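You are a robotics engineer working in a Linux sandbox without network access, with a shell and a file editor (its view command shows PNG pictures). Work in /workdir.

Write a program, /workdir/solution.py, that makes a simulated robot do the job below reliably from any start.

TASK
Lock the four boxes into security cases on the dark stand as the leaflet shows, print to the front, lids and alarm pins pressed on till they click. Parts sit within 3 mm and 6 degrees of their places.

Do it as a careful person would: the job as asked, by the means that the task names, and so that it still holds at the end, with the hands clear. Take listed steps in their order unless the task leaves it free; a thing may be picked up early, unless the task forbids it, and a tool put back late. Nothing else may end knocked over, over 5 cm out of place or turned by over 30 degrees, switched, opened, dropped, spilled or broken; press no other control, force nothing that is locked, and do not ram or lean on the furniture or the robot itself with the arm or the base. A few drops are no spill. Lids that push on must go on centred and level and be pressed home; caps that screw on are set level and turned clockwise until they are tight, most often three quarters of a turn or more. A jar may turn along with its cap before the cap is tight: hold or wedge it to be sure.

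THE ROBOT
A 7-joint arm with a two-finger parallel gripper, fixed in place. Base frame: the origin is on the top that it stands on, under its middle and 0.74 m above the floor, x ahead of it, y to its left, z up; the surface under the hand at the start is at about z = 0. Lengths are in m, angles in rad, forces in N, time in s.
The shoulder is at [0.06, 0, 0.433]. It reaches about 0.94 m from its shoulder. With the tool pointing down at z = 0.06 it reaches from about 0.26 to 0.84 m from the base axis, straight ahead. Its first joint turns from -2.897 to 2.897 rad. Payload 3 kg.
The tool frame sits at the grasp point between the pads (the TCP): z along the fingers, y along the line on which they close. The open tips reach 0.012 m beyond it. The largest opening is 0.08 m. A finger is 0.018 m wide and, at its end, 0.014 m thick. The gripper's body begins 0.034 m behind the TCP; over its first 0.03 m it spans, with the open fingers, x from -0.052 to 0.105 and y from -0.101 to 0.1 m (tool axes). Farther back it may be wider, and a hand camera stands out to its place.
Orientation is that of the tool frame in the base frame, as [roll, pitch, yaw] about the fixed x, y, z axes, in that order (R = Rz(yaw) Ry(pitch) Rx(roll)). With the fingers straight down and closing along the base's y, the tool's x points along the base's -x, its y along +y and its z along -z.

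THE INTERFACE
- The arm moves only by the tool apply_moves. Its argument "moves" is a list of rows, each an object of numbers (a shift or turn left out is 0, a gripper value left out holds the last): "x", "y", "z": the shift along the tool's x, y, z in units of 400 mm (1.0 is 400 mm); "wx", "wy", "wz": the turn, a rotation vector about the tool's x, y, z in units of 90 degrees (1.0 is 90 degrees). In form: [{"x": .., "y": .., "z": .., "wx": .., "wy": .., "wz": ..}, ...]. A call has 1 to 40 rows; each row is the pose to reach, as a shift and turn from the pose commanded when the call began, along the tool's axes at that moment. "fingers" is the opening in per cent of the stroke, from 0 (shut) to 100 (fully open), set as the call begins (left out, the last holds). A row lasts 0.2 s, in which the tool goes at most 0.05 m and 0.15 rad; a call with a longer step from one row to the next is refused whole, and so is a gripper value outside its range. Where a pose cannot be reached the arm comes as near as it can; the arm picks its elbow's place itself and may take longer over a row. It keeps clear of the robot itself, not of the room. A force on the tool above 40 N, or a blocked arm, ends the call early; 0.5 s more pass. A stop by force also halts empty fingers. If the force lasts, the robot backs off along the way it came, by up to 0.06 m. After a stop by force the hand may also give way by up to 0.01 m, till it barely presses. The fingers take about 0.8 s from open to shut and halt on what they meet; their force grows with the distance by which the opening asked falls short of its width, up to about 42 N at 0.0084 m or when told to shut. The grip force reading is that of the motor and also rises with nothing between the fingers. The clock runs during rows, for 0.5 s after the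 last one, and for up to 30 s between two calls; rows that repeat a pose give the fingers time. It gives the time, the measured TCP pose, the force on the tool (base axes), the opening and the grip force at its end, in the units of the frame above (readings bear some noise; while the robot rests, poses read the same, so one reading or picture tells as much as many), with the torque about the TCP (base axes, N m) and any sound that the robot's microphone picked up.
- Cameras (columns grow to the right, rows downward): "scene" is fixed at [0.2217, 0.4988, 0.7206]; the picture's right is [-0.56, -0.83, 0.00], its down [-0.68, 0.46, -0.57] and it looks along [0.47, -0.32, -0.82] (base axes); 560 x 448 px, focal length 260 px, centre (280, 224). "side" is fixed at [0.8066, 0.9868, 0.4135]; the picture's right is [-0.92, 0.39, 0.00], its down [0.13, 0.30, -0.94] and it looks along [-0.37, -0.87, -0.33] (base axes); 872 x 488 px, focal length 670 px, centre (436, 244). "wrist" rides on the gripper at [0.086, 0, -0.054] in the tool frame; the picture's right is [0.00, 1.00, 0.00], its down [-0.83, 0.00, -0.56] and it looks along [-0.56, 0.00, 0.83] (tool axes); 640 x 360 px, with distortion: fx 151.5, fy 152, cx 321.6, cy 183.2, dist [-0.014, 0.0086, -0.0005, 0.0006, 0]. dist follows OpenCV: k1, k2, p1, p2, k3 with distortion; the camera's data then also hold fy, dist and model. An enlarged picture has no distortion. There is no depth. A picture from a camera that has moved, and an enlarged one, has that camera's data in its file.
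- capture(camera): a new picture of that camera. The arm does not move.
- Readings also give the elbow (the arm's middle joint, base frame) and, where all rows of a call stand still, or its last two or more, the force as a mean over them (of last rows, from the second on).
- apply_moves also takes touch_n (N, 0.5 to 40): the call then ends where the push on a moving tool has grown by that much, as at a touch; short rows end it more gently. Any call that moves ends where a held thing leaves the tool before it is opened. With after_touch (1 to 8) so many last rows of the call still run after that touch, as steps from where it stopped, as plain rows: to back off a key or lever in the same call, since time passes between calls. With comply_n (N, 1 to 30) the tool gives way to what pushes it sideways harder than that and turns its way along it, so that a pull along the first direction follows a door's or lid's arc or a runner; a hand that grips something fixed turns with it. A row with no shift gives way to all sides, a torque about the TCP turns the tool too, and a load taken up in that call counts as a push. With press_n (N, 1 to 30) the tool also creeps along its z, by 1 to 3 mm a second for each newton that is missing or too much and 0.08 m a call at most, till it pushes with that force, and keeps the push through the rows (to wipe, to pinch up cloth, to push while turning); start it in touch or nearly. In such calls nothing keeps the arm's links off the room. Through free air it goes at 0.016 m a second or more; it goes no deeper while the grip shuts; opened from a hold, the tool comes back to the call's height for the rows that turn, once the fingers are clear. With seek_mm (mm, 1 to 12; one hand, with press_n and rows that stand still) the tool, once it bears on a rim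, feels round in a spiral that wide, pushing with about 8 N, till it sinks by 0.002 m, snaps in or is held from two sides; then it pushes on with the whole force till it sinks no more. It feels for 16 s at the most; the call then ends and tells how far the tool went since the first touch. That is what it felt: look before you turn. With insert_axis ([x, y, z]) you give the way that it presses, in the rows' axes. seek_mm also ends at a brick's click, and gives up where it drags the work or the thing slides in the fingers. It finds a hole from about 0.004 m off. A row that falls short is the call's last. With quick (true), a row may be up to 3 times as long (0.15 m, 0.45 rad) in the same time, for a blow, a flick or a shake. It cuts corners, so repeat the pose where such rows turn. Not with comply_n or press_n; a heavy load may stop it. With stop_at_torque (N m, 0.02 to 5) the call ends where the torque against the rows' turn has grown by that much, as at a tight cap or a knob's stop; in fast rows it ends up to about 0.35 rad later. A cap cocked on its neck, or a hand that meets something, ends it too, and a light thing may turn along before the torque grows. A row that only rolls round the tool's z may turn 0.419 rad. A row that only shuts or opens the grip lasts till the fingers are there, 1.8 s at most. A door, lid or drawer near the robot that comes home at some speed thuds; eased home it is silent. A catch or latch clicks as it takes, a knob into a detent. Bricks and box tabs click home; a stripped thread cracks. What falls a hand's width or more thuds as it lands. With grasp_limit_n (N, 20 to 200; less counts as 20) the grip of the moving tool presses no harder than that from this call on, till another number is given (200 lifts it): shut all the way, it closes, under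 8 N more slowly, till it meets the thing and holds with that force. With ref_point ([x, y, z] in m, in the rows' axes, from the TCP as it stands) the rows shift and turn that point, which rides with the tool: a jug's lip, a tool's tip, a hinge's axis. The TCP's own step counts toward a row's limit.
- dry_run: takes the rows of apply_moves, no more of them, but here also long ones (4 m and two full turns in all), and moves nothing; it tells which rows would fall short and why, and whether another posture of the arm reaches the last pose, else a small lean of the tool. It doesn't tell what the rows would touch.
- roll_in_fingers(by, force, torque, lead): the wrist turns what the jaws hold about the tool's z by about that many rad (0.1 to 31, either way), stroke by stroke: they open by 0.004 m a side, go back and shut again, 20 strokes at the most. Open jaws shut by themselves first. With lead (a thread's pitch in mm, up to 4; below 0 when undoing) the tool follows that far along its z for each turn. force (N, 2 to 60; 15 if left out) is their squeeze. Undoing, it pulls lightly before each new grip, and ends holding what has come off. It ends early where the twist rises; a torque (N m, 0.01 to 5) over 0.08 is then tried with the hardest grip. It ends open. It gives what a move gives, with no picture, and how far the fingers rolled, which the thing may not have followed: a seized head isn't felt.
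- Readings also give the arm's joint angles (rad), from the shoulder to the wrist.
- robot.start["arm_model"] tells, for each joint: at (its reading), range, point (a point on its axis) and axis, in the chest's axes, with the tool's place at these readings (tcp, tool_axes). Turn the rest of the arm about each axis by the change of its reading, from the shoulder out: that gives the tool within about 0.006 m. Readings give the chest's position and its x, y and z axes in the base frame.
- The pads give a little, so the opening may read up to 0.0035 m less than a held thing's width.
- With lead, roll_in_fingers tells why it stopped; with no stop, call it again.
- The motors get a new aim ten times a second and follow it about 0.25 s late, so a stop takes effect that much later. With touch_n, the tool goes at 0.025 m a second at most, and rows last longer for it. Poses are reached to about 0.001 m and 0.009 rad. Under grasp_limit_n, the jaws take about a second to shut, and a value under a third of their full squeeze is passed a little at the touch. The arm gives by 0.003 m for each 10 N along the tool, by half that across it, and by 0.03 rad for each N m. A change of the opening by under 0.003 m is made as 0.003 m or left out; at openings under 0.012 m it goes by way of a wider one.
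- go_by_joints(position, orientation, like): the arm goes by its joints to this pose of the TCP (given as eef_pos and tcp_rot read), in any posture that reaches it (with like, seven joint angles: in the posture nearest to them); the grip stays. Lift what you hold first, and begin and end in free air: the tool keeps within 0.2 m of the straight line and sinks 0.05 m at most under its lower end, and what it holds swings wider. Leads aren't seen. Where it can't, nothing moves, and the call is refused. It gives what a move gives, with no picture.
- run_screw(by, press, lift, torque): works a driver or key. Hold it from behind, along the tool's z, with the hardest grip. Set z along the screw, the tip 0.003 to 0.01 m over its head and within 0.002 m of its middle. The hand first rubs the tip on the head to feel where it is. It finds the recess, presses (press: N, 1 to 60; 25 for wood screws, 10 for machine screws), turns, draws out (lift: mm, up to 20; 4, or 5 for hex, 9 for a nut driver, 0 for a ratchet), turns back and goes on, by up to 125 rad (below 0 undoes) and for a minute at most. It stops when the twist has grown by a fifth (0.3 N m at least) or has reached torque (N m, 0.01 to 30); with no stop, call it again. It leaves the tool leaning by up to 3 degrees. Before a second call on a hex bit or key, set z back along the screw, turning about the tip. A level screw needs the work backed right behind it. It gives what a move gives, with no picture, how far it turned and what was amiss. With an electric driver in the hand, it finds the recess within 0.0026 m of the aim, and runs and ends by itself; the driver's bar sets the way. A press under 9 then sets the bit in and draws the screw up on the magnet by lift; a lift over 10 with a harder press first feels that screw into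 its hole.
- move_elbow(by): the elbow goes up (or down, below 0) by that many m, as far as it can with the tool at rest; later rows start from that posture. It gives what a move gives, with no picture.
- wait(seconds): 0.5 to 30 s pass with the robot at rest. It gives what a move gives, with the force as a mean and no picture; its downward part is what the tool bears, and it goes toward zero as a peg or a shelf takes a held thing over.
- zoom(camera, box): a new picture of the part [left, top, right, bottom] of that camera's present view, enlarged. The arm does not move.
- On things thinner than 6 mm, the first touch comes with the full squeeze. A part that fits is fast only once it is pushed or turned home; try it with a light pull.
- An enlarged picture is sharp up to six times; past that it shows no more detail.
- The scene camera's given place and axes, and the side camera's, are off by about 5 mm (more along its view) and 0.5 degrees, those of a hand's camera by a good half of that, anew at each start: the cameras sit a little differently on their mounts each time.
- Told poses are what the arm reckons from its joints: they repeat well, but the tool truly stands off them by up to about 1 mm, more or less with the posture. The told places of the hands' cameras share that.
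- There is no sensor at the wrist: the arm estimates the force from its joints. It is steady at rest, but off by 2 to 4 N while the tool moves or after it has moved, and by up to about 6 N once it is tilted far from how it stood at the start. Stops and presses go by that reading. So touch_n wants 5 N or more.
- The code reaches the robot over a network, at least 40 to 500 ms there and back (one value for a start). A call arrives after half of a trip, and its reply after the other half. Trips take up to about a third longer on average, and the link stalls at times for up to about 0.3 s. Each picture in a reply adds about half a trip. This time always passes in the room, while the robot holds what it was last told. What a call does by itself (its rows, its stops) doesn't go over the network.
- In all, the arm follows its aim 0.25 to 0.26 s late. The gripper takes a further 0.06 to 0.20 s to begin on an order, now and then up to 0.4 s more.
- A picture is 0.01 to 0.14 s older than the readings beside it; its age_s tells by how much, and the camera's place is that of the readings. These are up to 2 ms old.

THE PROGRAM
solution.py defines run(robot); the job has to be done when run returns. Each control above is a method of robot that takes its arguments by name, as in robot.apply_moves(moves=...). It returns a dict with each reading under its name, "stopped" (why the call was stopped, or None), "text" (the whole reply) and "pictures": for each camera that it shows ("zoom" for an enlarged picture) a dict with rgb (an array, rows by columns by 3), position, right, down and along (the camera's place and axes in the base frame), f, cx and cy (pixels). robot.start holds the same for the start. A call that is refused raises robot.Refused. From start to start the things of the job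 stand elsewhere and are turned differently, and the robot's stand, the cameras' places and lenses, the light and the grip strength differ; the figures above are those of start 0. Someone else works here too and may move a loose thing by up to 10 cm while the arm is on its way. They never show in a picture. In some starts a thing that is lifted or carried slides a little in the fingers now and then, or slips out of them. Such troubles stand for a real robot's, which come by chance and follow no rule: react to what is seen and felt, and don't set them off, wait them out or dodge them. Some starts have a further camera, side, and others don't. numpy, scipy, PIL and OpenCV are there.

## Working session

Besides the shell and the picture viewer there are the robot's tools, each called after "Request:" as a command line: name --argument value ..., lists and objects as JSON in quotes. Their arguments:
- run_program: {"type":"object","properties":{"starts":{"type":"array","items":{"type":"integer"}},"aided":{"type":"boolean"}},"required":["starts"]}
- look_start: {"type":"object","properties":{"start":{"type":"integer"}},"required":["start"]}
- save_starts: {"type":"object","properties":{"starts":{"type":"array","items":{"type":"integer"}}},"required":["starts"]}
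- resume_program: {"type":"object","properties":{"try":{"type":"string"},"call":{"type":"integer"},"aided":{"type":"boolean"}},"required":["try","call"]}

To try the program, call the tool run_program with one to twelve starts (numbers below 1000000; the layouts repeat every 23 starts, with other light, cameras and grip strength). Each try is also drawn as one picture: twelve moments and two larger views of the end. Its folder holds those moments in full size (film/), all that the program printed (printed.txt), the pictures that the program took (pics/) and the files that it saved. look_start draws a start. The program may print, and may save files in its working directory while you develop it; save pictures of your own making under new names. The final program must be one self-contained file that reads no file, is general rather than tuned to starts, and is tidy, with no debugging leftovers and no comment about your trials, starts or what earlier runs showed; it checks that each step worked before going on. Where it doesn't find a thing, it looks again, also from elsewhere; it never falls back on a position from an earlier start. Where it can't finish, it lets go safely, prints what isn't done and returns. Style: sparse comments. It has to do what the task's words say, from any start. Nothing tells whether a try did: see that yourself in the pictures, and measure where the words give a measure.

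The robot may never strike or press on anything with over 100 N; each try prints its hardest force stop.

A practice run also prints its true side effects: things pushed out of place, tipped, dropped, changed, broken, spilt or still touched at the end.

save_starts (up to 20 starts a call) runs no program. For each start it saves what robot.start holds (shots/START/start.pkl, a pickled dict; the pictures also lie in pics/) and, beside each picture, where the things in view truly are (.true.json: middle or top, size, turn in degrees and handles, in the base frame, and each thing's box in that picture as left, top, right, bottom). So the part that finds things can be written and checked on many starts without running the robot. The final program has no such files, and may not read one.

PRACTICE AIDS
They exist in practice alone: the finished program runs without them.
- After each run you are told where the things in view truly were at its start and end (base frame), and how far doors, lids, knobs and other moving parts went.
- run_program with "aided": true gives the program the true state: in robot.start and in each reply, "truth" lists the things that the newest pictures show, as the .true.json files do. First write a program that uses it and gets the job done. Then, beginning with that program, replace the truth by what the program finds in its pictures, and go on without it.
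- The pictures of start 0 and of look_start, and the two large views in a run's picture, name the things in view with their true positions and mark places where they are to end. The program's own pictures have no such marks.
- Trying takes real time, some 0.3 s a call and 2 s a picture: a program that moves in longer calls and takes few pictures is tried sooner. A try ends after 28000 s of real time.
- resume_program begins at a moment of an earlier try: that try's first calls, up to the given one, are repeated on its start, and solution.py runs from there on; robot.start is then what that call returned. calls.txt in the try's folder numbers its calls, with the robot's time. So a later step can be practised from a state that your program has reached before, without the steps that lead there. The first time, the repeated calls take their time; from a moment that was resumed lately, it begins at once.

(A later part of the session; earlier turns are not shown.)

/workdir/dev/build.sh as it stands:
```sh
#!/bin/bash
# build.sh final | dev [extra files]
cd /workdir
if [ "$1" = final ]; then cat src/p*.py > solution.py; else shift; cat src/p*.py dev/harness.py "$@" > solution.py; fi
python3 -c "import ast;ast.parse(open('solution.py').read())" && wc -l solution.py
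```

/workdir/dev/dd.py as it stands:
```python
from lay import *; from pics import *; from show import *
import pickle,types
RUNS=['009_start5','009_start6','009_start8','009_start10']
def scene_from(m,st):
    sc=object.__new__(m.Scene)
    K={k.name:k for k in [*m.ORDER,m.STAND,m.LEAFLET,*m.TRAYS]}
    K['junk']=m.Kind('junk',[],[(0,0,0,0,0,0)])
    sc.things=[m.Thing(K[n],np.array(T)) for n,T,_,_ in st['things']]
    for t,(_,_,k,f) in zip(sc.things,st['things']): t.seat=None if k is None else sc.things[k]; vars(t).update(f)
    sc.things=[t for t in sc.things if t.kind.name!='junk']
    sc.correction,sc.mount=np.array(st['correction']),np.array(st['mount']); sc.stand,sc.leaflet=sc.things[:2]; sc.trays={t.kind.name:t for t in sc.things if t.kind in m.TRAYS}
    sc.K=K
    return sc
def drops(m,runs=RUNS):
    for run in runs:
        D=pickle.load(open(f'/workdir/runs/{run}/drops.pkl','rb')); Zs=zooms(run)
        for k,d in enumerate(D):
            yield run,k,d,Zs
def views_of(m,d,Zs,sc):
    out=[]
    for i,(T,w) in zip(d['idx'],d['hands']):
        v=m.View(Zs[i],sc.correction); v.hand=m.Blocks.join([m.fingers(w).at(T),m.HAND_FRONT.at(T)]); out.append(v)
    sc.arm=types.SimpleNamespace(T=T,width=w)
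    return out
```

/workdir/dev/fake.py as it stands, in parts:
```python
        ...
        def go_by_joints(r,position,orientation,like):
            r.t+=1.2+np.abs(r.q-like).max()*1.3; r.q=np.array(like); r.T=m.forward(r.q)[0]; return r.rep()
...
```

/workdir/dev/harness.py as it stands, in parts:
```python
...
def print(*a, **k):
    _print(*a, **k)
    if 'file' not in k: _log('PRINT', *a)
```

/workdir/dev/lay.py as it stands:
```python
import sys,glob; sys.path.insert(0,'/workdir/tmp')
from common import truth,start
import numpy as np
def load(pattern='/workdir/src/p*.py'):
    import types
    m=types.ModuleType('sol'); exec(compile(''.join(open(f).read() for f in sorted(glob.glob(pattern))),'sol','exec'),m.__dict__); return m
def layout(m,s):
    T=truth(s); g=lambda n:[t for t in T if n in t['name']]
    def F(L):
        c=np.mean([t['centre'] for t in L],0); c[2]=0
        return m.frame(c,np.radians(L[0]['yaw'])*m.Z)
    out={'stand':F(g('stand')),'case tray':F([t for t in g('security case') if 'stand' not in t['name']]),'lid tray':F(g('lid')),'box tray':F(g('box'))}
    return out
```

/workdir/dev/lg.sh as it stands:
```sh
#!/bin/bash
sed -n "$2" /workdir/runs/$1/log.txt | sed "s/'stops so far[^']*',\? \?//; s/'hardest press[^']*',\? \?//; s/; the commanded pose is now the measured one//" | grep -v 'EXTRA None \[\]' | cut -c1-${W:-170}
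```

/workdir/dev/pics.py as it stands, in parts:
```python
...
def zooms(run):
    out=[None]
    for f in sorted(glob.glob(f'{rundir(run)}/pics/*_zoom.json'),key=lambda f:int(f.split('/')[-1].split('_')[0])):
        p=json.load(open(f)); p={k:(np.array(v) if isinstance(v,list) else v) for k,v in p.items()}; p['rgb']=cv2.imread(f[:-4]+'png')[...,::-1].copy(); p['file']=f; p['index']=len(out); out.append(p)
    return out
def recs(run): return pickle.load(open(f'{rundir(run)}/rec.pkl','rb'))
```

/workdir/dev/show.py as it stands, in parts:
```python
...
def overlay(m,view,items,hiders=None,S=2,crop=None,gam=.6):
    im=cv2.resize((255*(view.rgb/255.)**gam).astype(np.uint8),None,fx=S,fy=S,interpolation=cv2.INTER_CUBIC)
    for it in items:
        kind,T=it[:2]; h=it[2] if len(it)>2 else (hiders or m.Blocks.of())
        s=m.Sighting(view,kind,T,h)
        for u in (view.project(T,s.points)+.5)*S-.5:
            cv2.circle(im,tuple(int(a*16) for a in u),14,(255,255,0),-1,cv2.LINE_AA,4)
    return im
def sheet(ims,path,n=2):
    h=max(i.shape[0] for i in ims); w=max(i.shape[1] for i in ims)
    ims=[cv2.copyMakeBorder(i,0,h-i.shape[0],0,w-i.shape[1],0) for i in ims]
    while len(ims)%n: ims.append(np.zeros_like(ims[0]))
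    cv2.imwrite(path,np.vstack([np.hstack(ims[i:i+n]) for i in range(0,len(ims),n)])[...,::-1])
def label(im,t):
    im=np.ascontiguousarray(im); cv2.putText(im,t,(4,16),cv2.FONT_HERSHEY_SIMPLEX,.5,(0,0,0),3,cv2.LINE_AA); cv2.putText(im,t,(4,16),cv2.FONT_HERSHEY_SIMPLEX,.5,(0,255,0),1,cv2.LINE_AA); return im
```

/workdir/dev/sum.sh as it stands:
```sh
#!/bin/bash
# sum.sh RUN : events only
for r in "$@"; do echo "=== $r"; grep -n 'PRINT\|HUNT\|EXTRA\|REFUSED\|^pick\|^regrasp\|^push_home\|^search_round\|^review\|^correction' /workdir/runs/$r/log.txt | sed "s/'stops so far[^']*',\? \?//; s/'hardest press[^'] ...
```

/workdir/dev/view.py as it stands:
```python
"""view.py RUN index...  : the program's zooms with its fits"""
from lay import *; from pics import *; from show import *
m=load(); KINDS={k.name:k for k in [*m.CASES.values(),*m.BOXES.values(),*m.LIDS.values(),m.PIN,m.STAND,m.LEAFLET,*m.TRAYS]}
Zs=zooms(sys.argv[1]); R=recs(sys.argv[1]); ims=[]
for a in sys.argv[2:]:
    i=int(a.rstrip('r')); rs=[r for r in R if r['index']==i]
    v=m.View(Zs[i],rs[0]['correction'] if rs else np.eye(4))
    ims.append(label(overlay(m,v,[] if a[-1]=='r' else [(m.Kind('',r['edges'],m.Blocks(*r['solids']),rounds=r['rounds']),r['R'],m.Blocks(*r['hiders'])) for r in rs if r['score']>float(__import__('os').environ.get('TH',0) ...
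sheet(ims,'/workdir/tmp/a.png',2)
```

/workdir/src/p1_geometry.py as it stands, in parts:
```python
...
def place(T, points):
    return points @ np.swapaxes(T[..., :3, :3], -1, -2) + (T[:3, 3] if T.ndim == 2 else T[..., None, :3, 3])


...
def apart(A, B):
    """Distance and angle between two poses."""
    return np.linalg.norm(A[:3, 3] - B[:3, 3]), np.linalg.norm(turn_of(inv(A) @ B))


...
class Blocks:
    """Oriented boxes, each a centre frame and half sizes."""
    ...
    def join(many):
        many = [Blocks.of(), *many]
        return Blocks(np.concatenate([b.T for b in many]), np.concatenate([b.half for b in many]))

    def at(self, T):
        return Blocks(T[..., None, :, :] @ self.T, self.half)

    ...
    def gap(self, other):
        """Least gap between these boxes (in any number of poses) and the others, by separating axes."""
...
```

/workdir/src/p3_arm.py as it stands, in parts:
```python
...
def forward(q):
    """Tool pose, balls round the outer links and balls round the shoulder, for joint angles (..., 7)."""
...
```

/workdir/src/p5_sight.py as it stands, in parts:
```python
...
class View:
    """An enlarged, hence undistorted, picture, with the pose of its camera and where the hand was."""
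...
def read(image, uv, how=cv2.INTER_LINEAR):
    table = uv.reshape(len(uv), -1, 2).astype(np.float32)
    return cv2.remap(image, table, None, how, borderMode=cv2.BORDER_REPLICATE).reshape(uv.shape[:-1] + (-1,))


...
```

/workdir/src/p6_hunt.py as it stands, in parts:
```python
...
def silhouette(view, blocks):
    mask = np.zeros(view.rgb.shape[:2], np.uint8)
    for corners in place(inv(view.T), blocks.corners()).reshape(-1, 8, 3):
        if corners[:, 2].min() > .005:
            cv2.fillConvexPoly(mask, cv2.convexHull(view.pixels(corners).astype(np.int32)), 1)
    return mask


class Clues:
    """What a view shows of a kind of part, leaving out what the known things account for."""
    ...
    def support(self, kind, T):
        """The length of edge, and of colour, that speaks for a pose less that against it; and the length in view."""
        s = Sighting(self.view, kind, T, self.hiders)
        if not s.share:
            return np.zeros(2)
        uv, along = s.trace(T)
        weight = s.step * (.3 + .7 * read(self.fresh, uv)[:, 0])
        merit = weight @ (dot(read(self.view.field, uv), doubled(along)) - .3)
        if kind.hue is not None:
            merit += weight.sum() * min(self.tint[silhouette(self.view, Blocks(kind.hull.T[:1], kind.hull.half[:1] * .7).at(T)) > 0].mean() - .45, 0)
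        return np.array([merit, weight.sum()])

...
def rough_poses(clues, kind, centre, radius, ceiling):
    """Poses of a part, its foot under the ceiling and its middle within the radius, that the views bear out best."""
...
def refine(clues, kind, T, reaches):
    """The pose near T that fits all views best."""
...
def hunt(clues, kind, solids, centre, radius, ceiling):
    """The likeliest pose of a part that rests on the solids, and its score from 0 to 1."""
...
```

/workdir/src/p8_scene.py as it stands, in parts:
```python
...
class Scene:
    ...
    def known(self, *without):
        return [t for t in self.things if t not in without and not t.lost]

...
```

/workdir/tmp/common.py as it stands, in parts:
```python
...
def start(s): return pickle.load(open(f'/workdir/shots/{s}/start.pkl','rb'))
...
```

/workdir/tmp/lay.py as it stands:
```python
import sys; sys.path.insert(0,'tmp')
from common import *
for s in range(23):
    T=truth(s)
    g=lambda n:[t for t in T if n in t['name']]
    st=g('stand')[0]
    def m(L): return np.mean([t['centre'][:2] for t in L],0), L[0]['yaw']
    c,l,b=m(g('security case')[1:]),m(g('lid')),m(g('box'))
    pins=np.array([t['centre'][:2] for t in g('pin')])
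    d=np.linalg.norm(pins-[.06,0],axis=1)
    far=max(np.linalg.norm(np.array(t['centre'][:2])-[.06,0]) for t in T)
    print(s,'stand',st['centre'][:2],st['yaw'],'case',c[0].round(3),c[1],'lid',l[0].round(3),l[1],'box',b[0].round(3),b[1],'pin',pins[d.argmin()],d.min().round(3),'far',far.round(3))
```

View /workdir/tmp/a.png

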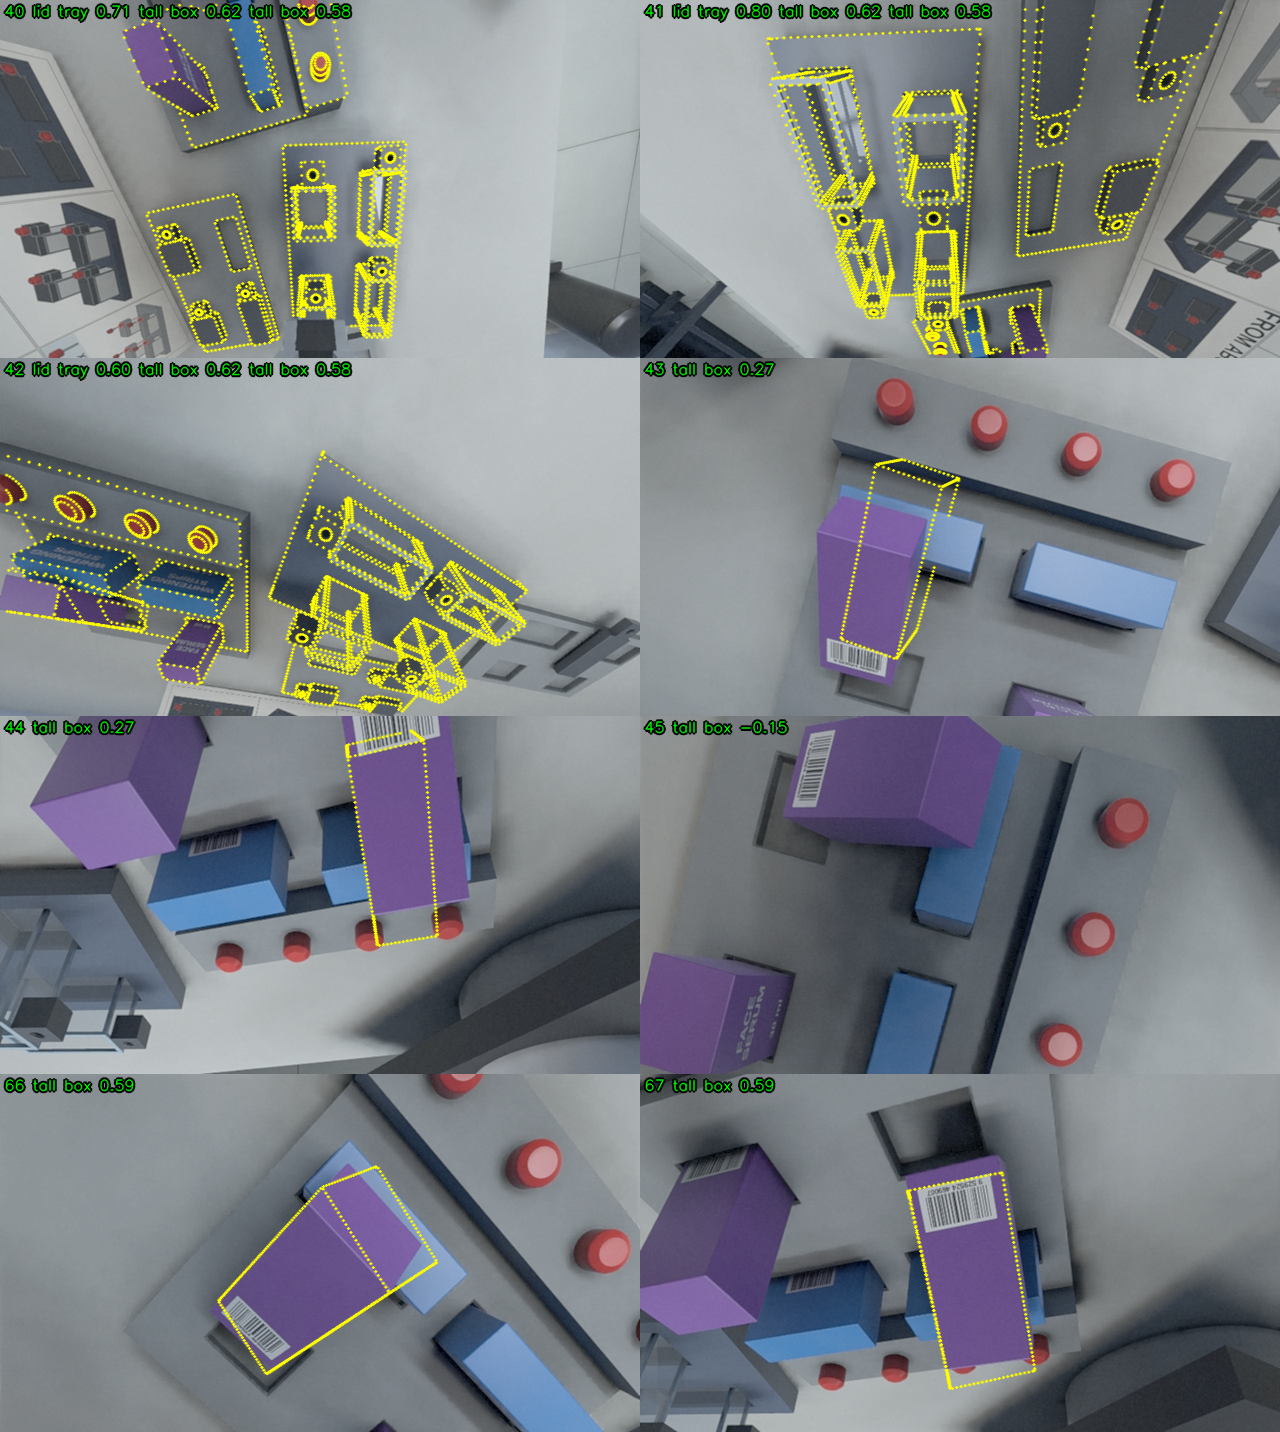

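```bash
cd /workdir/dev; cat > rehunt.py <<'E'
"""rehunt.py RUN [first index...]: replays the hunts of a run"""
from dd import *
import time
m=load(); np.set_printoptions(suppress=True,linewidth=200)
def hunts(run):
    R=[r for r in recs(run) if 'hunt' in r]; Zs=zooms(run); G=[]
    for r in R:
        if G and G[-1][0]['T'] is r['T']: G[-1].append(r)
        else: G.append([r])
    for g in G:
        sc=scene_from(m,g[0]['state']); kind=sc.K[g[0]['kind']]
        views=[m.View(Zs[r['index']],r['correction'],m.Blocks(*r['hand'])) for r in g]
        yield g,sc,kind,views
if __name__=='__main__':
    ims=[]
    for g,sc,kind,views in hunts(sys.argv[1]):
        if sys.argv[2:] and str(g[0]['index']) not in sys.argv[2:]: continue
        t0=time.time(); clues=[m.Clues(v,kind,sc.known()) for v in views]
        solids=m.Blocks.join([m.TABLE,m.MOUNT]+[t.kind.solids.at(t.T) for t in sc.known()])
        T,score=m.hunt(clues,kind,solids,*g[0]['hunt'])
        f=lambda T:(str((m.place(T,kind.hull.T[0,:3,3])*1e3).round())+' up '+str(T[2,:3].round(2)))
        print([r['index'] for r in g],kind.name,f"was {g[0]['score']:.2f}",f(g[0]['T']),f'now {score:.2f}',f(T),f'gap {kind.hull.at(T).gap(solids)*1e3:.1f} cpu {time.time()-t0:.0f}',flush=True)
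        ims+=[label(overlay(m,c.view,[(kind,T,c.hiders)],S=1),f"{r['index']} {score:.2f}") for c,r in zip(clues[:2],g)]
    sheet(ims[:8],'/workdir/tmp/a.png',2)
E
cd ..; python3 - <<'E'
p='src/p6_hunt.py'; s=open(p).read()
s=s.replace("""            merit += weight.sum() * min(self.tint[silhouette(self.view, Blocks(kind.hull.T[:1], kind.hull.half[:1] * .7).at(T)) > 0].mean() - .45, 0)
""","""            core = silhouette(self.view, Blocks(kind.hull.T[:1], kind.hull.half[:1] * .7).at(T))
            merit += weight.sum() * min((self.tint * core).sum() / max(core.sum(), 1) - .45, 0)
""")
open(p,'w').write(s)
E
cd dev; python3 rehunt.py 010_start0 66 63 43 | cut -c1-200; grep -h -B3 -A4 REFUSED ../runs/*/log.txt | grep 'swing\|REFUSED\|^put\|^pick' | cut -c1-130
```

```text
[43, 44] tall box was 0.27 [284. -80.  52.] up [0.92 0.07 0.39] now 0.27 [284. -80.  52.] up [0.92 0.07 0.39] gap -28.4 cpu 7
[63, 64, 65] tall box was 0.81 [ 295. -104.   57.] up [-0.    0.73  0.69] now 0.81 [ 295. -104.   57.] up [-0.    0.73  0.69] gap -0.6 cpu 17
[66, 67] tall box was 0.59 [ 295. -100.   64.] up [ 0.21  0.7  -0.69] now 0.59 [ 295. -100.   64.] up [ 0.21  0.7  -0.69] gap -1.7 cpu 7
put 
  #83 go_by_joints REFUSED it found no way there; nothing moved
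  #86 t170 swing [260. -83. 144.] [-0.2  0.2 -0.6  2.9 -1.9 -0.1  0.5] dq 0.02 w39.5
  #126 t284 swing [  47. -330.  282.] [-1.6 -0.3  0.3  2.9 -1.2  0.9  1.2] dq 0.04 w23.6
  #127 go_by_joints REFUSED it found no way there; nothing moved
  #129 t297 swing [616.  26. 363.] [-1.2  0.   1.1  2.5 -1.  -0.1  1. ] dq 0.45 w23.6
  #130 t299 swing [386. 258. 189.] [-0.6  0.4  1.1  2.7  0.1  0.3  1.2] dq 0.01 w23.6
  #252 go_by_joints REFUSED it found no way there; nothing moved
  #256 go_by_joints REFUSED it found no way there; nothing moved
put 
  #263 go_by_joints REFUSED it found no way there; nothing moved
  #265 t770 swing [653.  95. 260.] [-0.   0.4  0.4  2.1  1.6 -0.2 -2.8] dq 0.3 w23.8
  #266 go_by_joints REFUSED it found no way there; nothing moved
  #268 t786 swing [486. -77.  78.] [ 0.3  0.6 -0.3  2.6  0.2 -0.2 -2.3] dq 0.93 w23.5
put 
  #404 go_by_joints REFUSED it found no way there; nothing moved
pick wide box cost 0.69 tcp [ 0.  0. 58.] x [ 0.99  0.   -0.12]
  #179 go_by_joints REFUSED it found no way there; nothing moved
  #181 t336 swing [287. -73. 148.] [-1.7  0.3  0.8  3.  -1.7  0.1  0. ] dq 0.75 w37.1
put 
  #321 go_by_joints REFUSED it found no way there; nothing moved
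  #324 t570 swing [477. 208. 188.] [ 0.5  0.2 -0.   2.7  0.   0.  -0. ] dq 0.53 w17.7
put 
  #224 go_by_joints REFUSED it found no way there; nothing moved
  #227 t567 swing [196. 413. 230.] [ 0.9  0.   0.3  2.7  0.1  0.3 -0.5] dq 1.11 w23.9
```

```bash
cd /workdir; cat > dev/probe.py <<'E'
def run(robot):
    q = np.array(robot.start['joint angles']); print(q)
    print([ (j['range']) for j in robot.start.get('arm_model', {}).get('joints', [])] if isinstance(robot.start.get('arm_model'), dict) else None)
    def go(g):
        T = forward(g)[0]
        try:
            r = robot.go_by_joints(position=T[:3, 3].tolist(), like=g.tolist(), orientation=Rotation.from_matrix(T[:3, :3]).as_euler('xyz').tolist())
            print('  ok', g.round(2), (np.array(r['joint angles']) - g).round(2), r['stopped']); return np.array(r['joint angles'])
        except robot.Refused as e:
            print('  no', g.round(2), (T[:3, 3] * 1e3).round(), round(T[2, 2], 2), str(e)[:40])
    for goal in ([.5, .35, 0, 2, 0, .9, 0], [0, .4, .4, 2.1, 1.6, -.2, -2.8], [.3, .3, -.3, 2.6, .2, -.2, -2.3]):
        goal = np.array(goal, float); print('goal', goal)
        for _ in range(8):
            for f in (1, .5, .25, .12, .06, .03):
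                if (r := go(q + f * (goal - q))) is not None: break
            if r is None: break
            q = r
            if f == 1: break
E
dev/build.sh dev dev/probe.py
```

```text
1784 solution.py
```

Request:
resume_program --try "010_start0" --call 251

```text
start 0: the program ran to its end; ended at 729 s after 13 calls; force stops 7, the hardest at 59 N; side effects: sc box wide1 is still touched; picture: runs/011_start0/film.png
truly, at the start (base frame, m): security case stand middle [0.472, 0.194, 0.013], turned -148.0 degrees; tall security case middle [0.784, 0.374, 0.055], turned -135.0 degrees; face serum box middle [0.403, -0.057, 0.049], turned -135.0 degrees; tall security case middle [0.696, 0.286, 0.055], turned -135.0 degrees; face serum box middle [0.332, -0.127, 0.049], turned -135.0 degrees; wide security case middle [0.728, 0.43, 0.039], turned -135.0 degrees; whitening strips box middle [0.346, 0.0, 0.033], turned -135.0 degrees; wide security case middle [0.639, 0.342, 0.039], turned -135.0 degrees; whitening strips box middle [0.276, -0.071, 0.033], turned -135.0 degrees; short case lid middle [0.692, 0.077, 0.016], turned -138.0 degrees; alarm pin middle [0.212, -0.042, 0.03], turned -135.0 degrees; short case lid middle [0.6, -0.007, 0.016], turned -138.0 degrees; alarm pin middle [0.247, -0.007, 0.03], turned -135.0 degrees; long case lid middle [0.638, 0.136, 0.016], turned -138.0 degrees; alarm pin middle [0.283, 0.028, 0.03], turned -135.0 degrees; long case lid middle [0.546, 0.052, 0.016], turned -138.0 degrees
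truly, at the end (base frame, m): security case stand middle [0.472, 0.194, 0.013], turned -148.0 degrees; tall security case middle [0.544, 0.192, 0.059], turned -148.0 degrees; face serum box middle [0.556, 0.197, 0.057], turned -148.0 degrees; tall security case middle [0.438, 0.125, 0.059], turned -148.0 degrees; face serum box middle [0.279, -0.088, 0.032], turned -135.0 degrees; wide security case middle [0.501, 0.259, 0.043], turned -148.0 degrees; whitening strips box middle [0.346, 0.0, 0.033], turned -135.0 degrees; wide security case middle [0.396, 0.193, 0.043], turned -148.0 degrees; whitening strips box middle [0.597, -0.058, 0.191], turned -57.0 degrees; short case lid middle [0.692, 0.077, 0.016], turned -138.0 degrees; alarm pin middle [0.212, -0.042, 0.03], turned -135.0 degrees; short case lid middle [0.6, -0.007, 0.016], turned -138.0 degrees; alarm pin middle [0.247, -0.007, 0.03], turned -135.0 degrees; long case lid middle [0.638, 0.136, 0.016], turned -138.0 degrees; alarm pin middle [0.283, 0.028, 0.03], turned -135.0 degrees; long case lid middle [0.694, 0.405, 0.027], turned 135.0 degrees
[-0.36   0.23   0.438  2.621  2.639 -0.552 -3.4  ]
[]
goal [0.5  0.35 0.   2.   0.   0.9  0.  ]
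  no [0.5  0.35 0.   2.   0.   0.9  0.  ] [571. 279. 275.] -0.99 it found no way there; nothing moved
  no [ 0.07  0.29  0.22  2.31  1.32  0.17 -1.7 ] [611. 119. 245.] -0.85 it found no way there; nothing moved
  ok [-0.14  0.26  0.33  2.47  1.98 -0.19 -2.55] [-0.04  0.01  0.03 -0.02  0.05 -0.01 -0.06] None
  no [0.5  0.35 0.   2.   0.   0.9  0.  ] [571. 279. 275.] -0.99 it found no way there; nothing moved
  no [ 0.16  0.31  0.18  2.22  1.01  0.35 -1.3 ] [624. 193. 262.] -0.86 it found no way there; nothing moved
  ok [-0.01  0.29  0.27  2.34  1.52  0.07 -1.96] [-0.   -0.    0.01  0.   -0.01 -0.    0.01] None
  ok [0.5  0.35 0.   2.   0.   0.9  0.  ] [ 0.02  0.   -0.02  0.    0.01 -0.   -0.01] None
goal [ 0.   0.4  0.4  2.1  1.6 -0.2 -2.8]
  no [ 0.   0.4  0.4  2.1  1.6 -0.2 -2.8] [664. 122. 282.] -0.79 it found no way there; nothing moved
  ok [ 0.26  0.38  0.19  2.05  0.81  0.35 -1.4 ] [-0.   -0.    0.01  0.   -0.01 -0.    0.01] None
  no [ 0.   0.4  0.4  2.1  1.6 -0.2 -2.8] [664. 122. 282.] -0.79 it found no way there; nothing moved
  ok [ 0.13  0.39  0.3   2.08  1.2   0.07 -2.1 ] [ 0.02 -0.   -0.02 -0.    0.01  0.01 -0.  ] None
  ok [ 0.   0.4  0.4  2.1  1.6 -0.2 -2.8] [-0.   -0.01  0.01  0.03 -0.12 -0.    0.13] None
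goal [ 0.3  0.3 -0.3  2.6  0.2 -0.2 -2.3]
  ok [ 0.3  0.3 -0.3  2.6  0.2 -0.2 -2.3] [-0.    0.    0.02 -0.    0.06  0.01 -0.05] None
```

```bash
cd /workdir/dev; cat > h3.py <<'E'
from rehunt import *
H={g[0]['index']:(g,sc,kind,views) for g,sc,kind,views in hunts('010_start0')}
T0=H[63][0][0]['T']; g,sc,kind,views=H[66]
clues=[m.Clues(v,kind,sc.known()) for v in views]
solids=m.Blocks.join([m.TABLE,m.MOUNT]+[t.kind.solids.at(t.T) for t in sc.known()])
f=lambda T:(str((m.place(T,kind.hull.T[0,:3,3])*1e3).round())+' up '+str(T[2,:3].round(2)))
for T in (T0,m.refine(clues,kind,T0,((6,4),(3,2,1.5))),g[0]['T']):
    print(f(T),[c.support(kind,T).round(3) for c in clues],kind.hull.at(T).gap(solids))
P=m.rough_poses(clues,kind,*g[0]['hunt'])
mid=kind.hull.T[0]
for k,T in enumerate(P[:400]):
    d=min((m.apart(T@mid@F,T0@mid) for F in m.FLIPS),key=lambda a:a[1])
    if k<8 or d[0]<.012 and d[1]<.3: print(k,f(T),np.round(d,3))
print([v.f for v in views],[np.linalg.norm(v.T[:3,3]-T0[:3,3]) for v in views])
ims=[overlay(m,c.view,[(kind,T0,c.hiders)],S=1) for c in clues]
for c in clues: ims.append((np.dstack([np.linalg.norm(c.view.field,axis=2),c.tint,1-c.fresh])*255).clip(0,255).astype(np.uint8))
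sheet(ims,'../tmp/a.png')
E
python3 h3.py
```

```text
[ 295. -104.   57.] up [-0.    0.73  0.69] [array([0.195, 0.355]), array([0.179, 0.339])] -0.0005992919778266756
[ 295. -104.   57.] up [-0.01  0.73  0.69] [array([0.222, 0.362]), array([0.183, 0.34 ])] -0.0006607418850154423
[ 295. -100.   64.] up [ 0.21  0.7  -0.69] [array([0.121, 0.438]), array([0.119, 0.38 ])] -0.0016952484394651096
0 [ 291. -104.   62.] up [0.   0.71 0.71] [0.007 0.088]
1 [ 287. -100.   58.] up [ 0.    0.56 -0.83] [0.009 0.241]
2 [287. -96.  54.] up [0.   0.56 0.83] [0.012 0.241]
3 [ 295. -104.   69.] up [ 0.14  0.7  -0.7 ] [0.012 0.159]
4 [ 291. -100.   55.] up [0.   0.92 0.38] [0.006 0.375]
5 [ 291. -104.   62.] up [ 0.    0.71 -0.71] [0.007 0.088]
6 [291. -96.  55.] up [ 0.19  0.96 -0.19] [0.009 0.622]
7 [287. -96.  54.] up [0.   0.56 0.83] [0.012 0.244]
10 [287. -96.  54.] up [ 0.    0.56 -0.83] [0.012 0.244]
11 [ 291. -104.   62.] up [ 0.    0.71 -0.71] [0.007 0.097]
12 [291. -96.  56.] up [ 0.16  0.55 -0.82] [0.009 0.288]
14 [ 291. -104.   58.] up [0.   0.71 0.71] [0.004 0.097]
22 [ 295. -100.   52.] up [ 0.16  0.82 -0.55] [0.006 0.239]
25 [ 291. -104.   61.] up [0.14 0.7  0.7 ] [0.006 0.147]
33 [ 291. -100.   58.] up [ 0.    0.83 -0.56] [0.006 0.186]
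51 [ 291. -100.   54.] up [ 0.    0.83 -0.56] [0.007 0.19 ]
59 [ 291. -100.   58.] up [0.   0.83 0.56] [0.006 0.186]
67 [ 291. -104.   61.] up [0.14 0.7  0.7 ] [0.006 0.245]
68 [ 295. -100.   65.] up [ 0.14  0.7  -0.7 ] [0.009 0.286]
76 [ 291. -100.   52.] up [0.16 0.82 0.55] [0.007 0.235]
89 [ 291. -100.   58.] up [0.   0.83 0.56] [0.006 0.19 ]
106 [ 287. -100.   64.] up [0.16 0.82 0.55] [0.012 0.298]
127 [ 287. -100.   56.] up [0.16 0.55 0.82] [0.009 0.28 ]
233 [295. -96.  56.] up [ 0.16  0.55 -0.82] [0.008 0.293]
299 [ 295. -104.   68.] up [ 0.16  0.82 -0.55] [0.011 0.257]
[511.5, 458.8] [np.float64(0.25596232073561026), np.float64(0.22360839217719194)]
```

View /workdir/tmp/a.png

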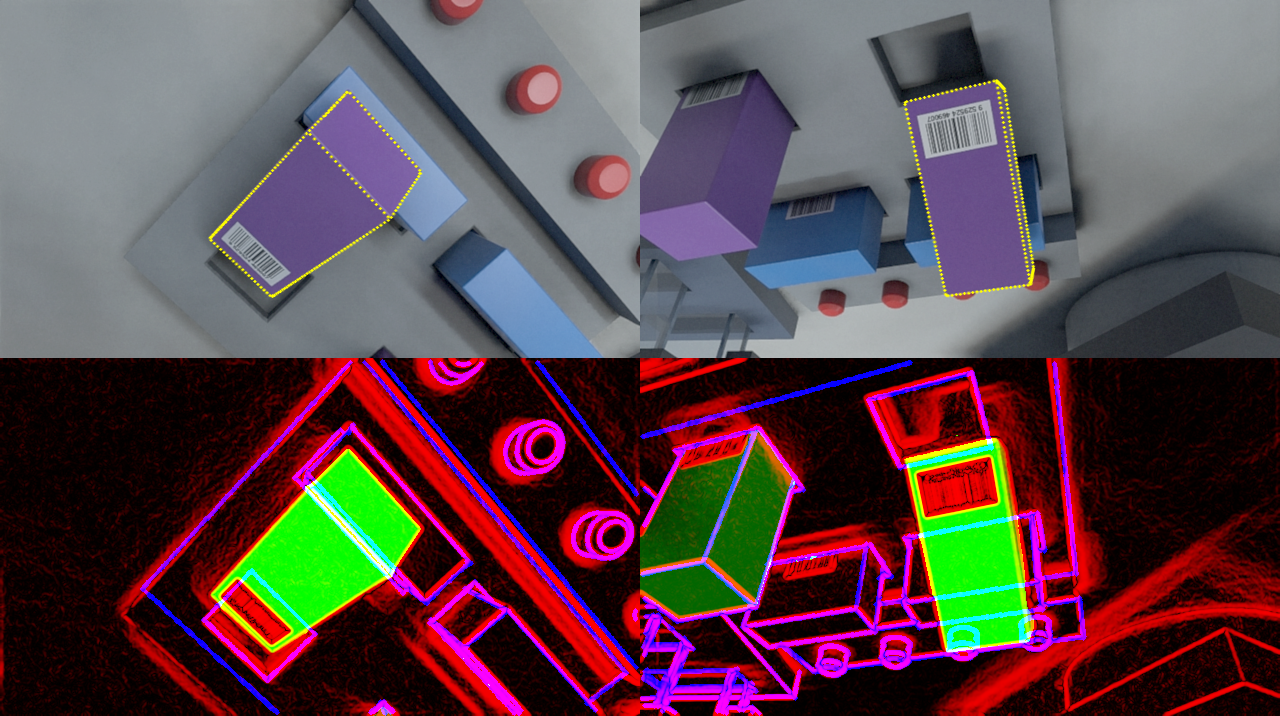

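```bash
cd /workdir; N=14 dev/sum.sh 010_start2; L=$(grep -n 'did not end' runs/010_start2/log.txt | head -1 | cut -d: -f1); dev/lg.sh 010_start2 "$((L-24)),$((L+1))p"; grep -h -B1 '^== advance' runs/010_*/log.txt runs/008_*/log.txt| grep 'see.* box ' | cut -c1-90
```

```text
=== 010_start2
54:review 
80:pick wide case cost 0.93
98:pick wide case cost 1.09
106:  #35 EXTRA the held thing left the tool; the commanded pose is now the measured one []
108:PRINT the part slipped out of the fingers
112:search_round wide case [ 669. -196.    0.]
122:  HUNT [15, 16, 17] wide case 0.78 at [ 689. -194.   50.] up [-0.    0.01  1.  ] ceil 0.045 cpu 37
125:  HUNT [18, 19] wide case 0.67 at [ 689. -192.   51.] up [-0.02 -0.01  1.  ] ceil 0.029 cpu 23
129:review 
158:pick wide case cost 0.03
176:pick wide lid cost 0.12 ASIDE up [ 0. -0.  1.] at [ 723. -206.   23.]
194:pick wide lid cost 0.14 ASIDE up [-0.  0.  1.] at [ 662. -212.   22.]
214:pick tall case cost 0.02
233:pick tall case cost 0.01
  #124 t270 n5 z118.3   [ 0.1  0.4  0.2 -4.  -1.   4.3] F [-1. -1.  1.] w39.8 8
  #125 t271 n3 z104.3   [ 0.6  0.2  0.3 -2.  -0.7  4.3] F [ 0. -0.  1.] w39.8 10
  #126 t272 n1 z104.3 o52  [ 0.6  0.2  0.2 -2.  -0.7  4.3] F [ 0. -0.  1.] w51.7
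  #127 t273 n3 z144.3   [-0.1  0.4 -0.1 -4.  -1.   4.3] F [-0. -1. -1.] w51.7
  see[40] tall case 0.74 [-0.8  0.3  0.3  0.9  0.9  2.3] f469 [ 482.3 -238.3    6.6] -169.3
== advance after call 128
pick tall box cost 0.29 tcp [ 0. -0. 91.] x [ 0.   -0.97  0.24]
  #129 t279 swing [  94. -326.  135.] [-1.4  0.2 -0.1  2.8  0.1  0.4  0. ] dq 0.01 w51.7
  see[41] tall box 0.91 [-1.  -3.  -0.3 -0.7 -0.4  3.1] f602 [  95.5 -323.4    3.8] -179.5
  #131 t280 n2 z114.7 o53  [ 0.4 -0.1  0.3  1.1 -2.4  2.8] F [-2. -3.  1.] w51.7
  #132 t282 n4 z94.7   [ 0.4  0.1  0.1  1.1 -2.4  0.8] F [-1. -4.  1.] w51.7 9
  #133 t283 n1 z94.7 o0  [ 0.4  0.1  0.   1.1 -4.3  2.3] F [-1. -4.  2.] w40.5
put 
  #134 t286 n7 z217.7   [-0.3  0.8  0.   1.1 -2.4  0.8] F [-0. -2. -0.] w40.5
  #135 t287 swing [ 359. -261.  219.] [-1.   0.1  0.2  2.6  0.2  0.7  0.5] dq 0.06 w40.5
  see[42] tall box 0.84 [-0.1  0.1  0.2  3.2 -0.2  1.7] f365 [ 358.8 -261.2  127.9] -169.2
  see[42] stand 0.66 [-0.7 -0.4  0.9 -0.  -0.6 -2.1] f365 [ 405.9 -211.1   -0.7] -169.5
  see[42] tall case 0.54 [ 0.  -0.1 -0.1  0.5 -0.6  5.3] f365 [ 359.  -260.3    7.2] -169.2
  #137 t289 n2 z204.2   [-0.3  0.5  0.3 -1.5 -1.5 -1.4] F [ 1. -2.  1.] w40.5
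  #138 t290 n5 z196.2   [-0.1  0.1 -0.2 -1.5 -1.5 -1.4] F [ 1. -3. -0.] w40.5 8
  #139 t294 n15 z124.7   [-0.2  0.2 -0.3 -1.5 -1.5 -1.4] F [ 1. -3.  0.] w40.5 10
  #140 t295 n1 z124.7 o53  [-0.3  0.2 -0.3 -1.5 -1.5 -1.4] F [ 1. -3.  1.] w52.5
  #141 t296 n3 z164.7   [-0.6  0.1  0.1 -1.5 -1.5 -1.4] F [ 0. -1. -1.] w52.5
  see[43] tall box 0.75 [ -0.6  -1.6   8.9  48.8 -10.6  -5. ] f602 [ 359.4 -258.6   20.1] -169.5
PRINT the tall box did not end in its place
  #143 t297 n1 z164.7   [-0.5  0.1 -0.2 -1.5 -1.5 -1.4] F [ 0. -1. -1.] w52.5
  see[88] tall box 0.81 [-0.1  1.2  0.3 -3.9 -4.2 -2.4] f603 [554.7 196.7  11.8] -147.8
  see[91] wide box 0.81 [ 0.6  1.8 -0.5 -1.1  1.1  4.7] f470 [501.9 -99.5  -0.5] -57.5
  see[103] wide box 0.84 [  2.5   0.2   3.8  -2.7 -28.    1.8] f585 [508.4 263.6  15.5] -1
  see[106] wide box 0.86 [  2.5  -0.3   3.5 -10.    7.7   1.1] f547 [402.5 197.7  14.9] -1
  see[91] tall box 0.87 [-1.   0.2  0.4  2.1  4.5  1.2] f603 [ 482.7 -238.3   11.5] -168.9
  see[94] wide box 0.86 [  2.2   0.8   3.9  21.  -21.  -18.4] f583 [ 341.8 -184.    14.9] 
  see[97] wide box 0.92 [ 2.2  0.5  3.4  7.7  6.8 -3.5] f546 [ 464.7 -160.3   14.4] -169.3
  see[31] tall box 0.88 [-0.  -0.3  1.3 -1.1  6.4  1. ] f602 [569.1 191.8  11.6] -133.1
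  see[34] tall box 0.84 [-0.4  0.1  0.1 -0.7  0.6  0.5] f603 [485.3 100.8  11. ] -132.8
  see[49] wide box 0.91 [-1.8  0.   0.4  2.7 52.8  3.2] f597 [512.8 247.   11.6] -133.5
  see[52] wide box 0.86 [  2.3   0.3   2.8  -0.4 -15.9 -18.7] f498 [424.7 153.2  13. ] -13
  see[81] tall box 0.64 [  0.9  -0.2  -0.4  -4.  -23.   -0. ] f602 [267.3 548.7  11.3] -86
  see[84] tall box 0.62 [ 0.3 -1.7  0.1 -5.5 -8.7  6.1] f602 [273.7 423.7  11.6] -85.8
  see[87] wide box 0.71 [  1.1  -0.    2.3   0.7 -10.1  -2.7] f510 [195.1 418.6  13.3] -86
  see[90] wide box 0.71 [  1.9   0.9   2.5  11.2 -34.6   2.3] f539 [188.4 542.7  13.6] -86
  see[30] tall box 0.85 [-0.2  0.1  0.3  0.7  2.3  2.5] f603 [ 373.2 -237.2   11.2] 178.4
  see[33] tall box 0.82 [-0.7  0.5  0.3  0.8  1.   2.5] f602 [ 498.3 -241.5   10.9] 178.2
  see[36] wide box 0.90 [  0.3   0.1   0.5  -0.6 -10.7  -8.5] f590 [ 375.2 -157.4   11.4] 
  see[39] wide box 0.89 [ 1.4  0.4  0.2 -3.  -0.4  4.7] f505 [ 499.  -161.5   11.1] 178.4
  see[44] tall box 0.72 [ 0.5  0.2  0.4  1.6 -1.6  4.2] f602 [ 358.3 -261.5   10.7] -169.1
  see[47] tall box 0.88 [  0.9   0.2   0.6   2.7 -14.    3.6] f603 [ 482.6 -238.9   10.3] 
  see[50] wide box 0.85 [ 1.4 -0.8  0.7 12.1  6.9 -0.4] f593 [ 343.5 -181.6   10.7] -169.1
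  see[53] wide box 0.92 [ 2.  -0.2  0.7  3.6  1.2  3. ] f556 [ 465.7 -160.1   10.5] -169.0
```

```bash
cd /workdir/dev; python3 view.py 010_start2 43 43r 42r 19; cp ../tmp/a.png ../tmp/b.png; cd ..; N=40 dev/sum.sh 010_start3 010_start7 | grep -v ':pick.*cost 0\.[0-4][0-9]$'
```

```text
=== 010_start3
54:review 
83:pick wide case cost 0.92
102:pick wide case cost 1.18
120:pick wide lid cost 0.07 ASIDE up [0. 0. 1.] at [692. 396.  23.]
138:pick wide lid cost 0.12 ASIDE up [-0.  0.  1.] at [656. 349.  22.]
242:  #138 EXTRA stopped in row 5: the held thing left the tool; the commanded pose is now the measured one ['stopped in row 5: the held thing left th
244:PRINT the part slipped out of the fingers
248:search_round wide box [352.  -1.   0.]
262:  HUNT [36, 37, 38] wide box 0.82 at [357.   3.  39.] up [ 0.18 -0.    0.98] ceil 0.045 cpu 14
265:  HUNT [39, 40] wide box 0.87 at [357.   4.  38.] up [0.18 0.   0.98] ceil 0.019 cpu 5
269:review 
313:pick wide box cost 0.69
315:  #179 go_by_joints REFUSED it found no way there; nothing moved
381:pick tall lid cost 0.64
403:pick tall lid cost 0.64
423:pick pin cost 0.59
489:pick pin cost 0.71
498:  #321 go_by_joints REFUSED it found no way there; nothing moved
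517:PRINT All four boxes are locked in their cases.
518:correction [-1.7 -4.1  1.  -0.7  1.3  2.9]
=== 010_start7
65:review 
99:pick wide case cost 1.75
106:  #26 EXTRA stopped in row 6: the held thing left the tool; the commanded pose is now the measured one ['stopped in row 6: the held thing left the
108:PRINT the part slipped out of the fingers
112:search_round wide case [215. 833.   0.]
119:  HUNT [16, 17, 18] wide case 0.61 at [214. 805.  47.] up [0.25 0.01 0.97] ceil 0.045 cpu 37
122:  HUNT [19, 20] wide case 0.64 at [212. 807.  48.] up [ 0.21 -0.02  0.98] ceil 0.018 cpu 20
126:review 
182:pick wide case cost 1.13
201:pick wide lid cost 0.14 ASIDE up [ 0. -0.  1.] at [210. 719.  23.]
219:pick wide lid cost 1.26 ASIDE up [ 0. -0.  1.] at [204. 660.  22.]
228:  #103 EXTRA stopped in row 3: the held thing left the tool; the commanded pose is now the measured one ['stopped in row 3: the held thing left th
230:PRINT the part slipped out of the fingers
234:search_round wide lid [365. 414.   0.]
247:  HUNT [41, 42, 43] wide lid 0.61 at [365. 416.  18.] up [0.01 0.03 1.  ] ceil 0.045 cpu 32
250:  HUNT [44, 45] wide lid 0.62 at [365. 414.  19.] up [-0.    0.01  1.  ] ceil 0.018 cpu 12
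254:review 
287:pick tall case cost 0.63
294:  #131 EXTRA stopped in row 4: the held thing left the tool; the commanded pose is now the measured one ['stopped in row 4: the held thing left th
296:PRINT the part slipped out of the fingers
300:search_round tall case [294. 826.   0.]
307:  HUNT [55, 56, 57] tall case 0.59 at [295. 825.  53.] up [0.   0.01 1.  ] ceil 0.045 cpu 37
310:  HUNT [58, 59] tall case 0.62 at [294. 826.  54.] up [-0.  0.  1.] ceil 0.017 cpu 20
314:review 
354:pick tall case cost 0.64
430:pick wide box cost 0.94
438:  #224 go_by_joints REFUSED it found no way there; nothing moved
473:regrasp wide lid direct 2.77949972325963
475:pick wide lid cost 1.95 ASIDE up [0. 0. 1.] at [-45. 354.   7.]
537:pick tall lid cost 0.66
560:pick tall lid cost 0.66
581:pick pin cost 0.73
```

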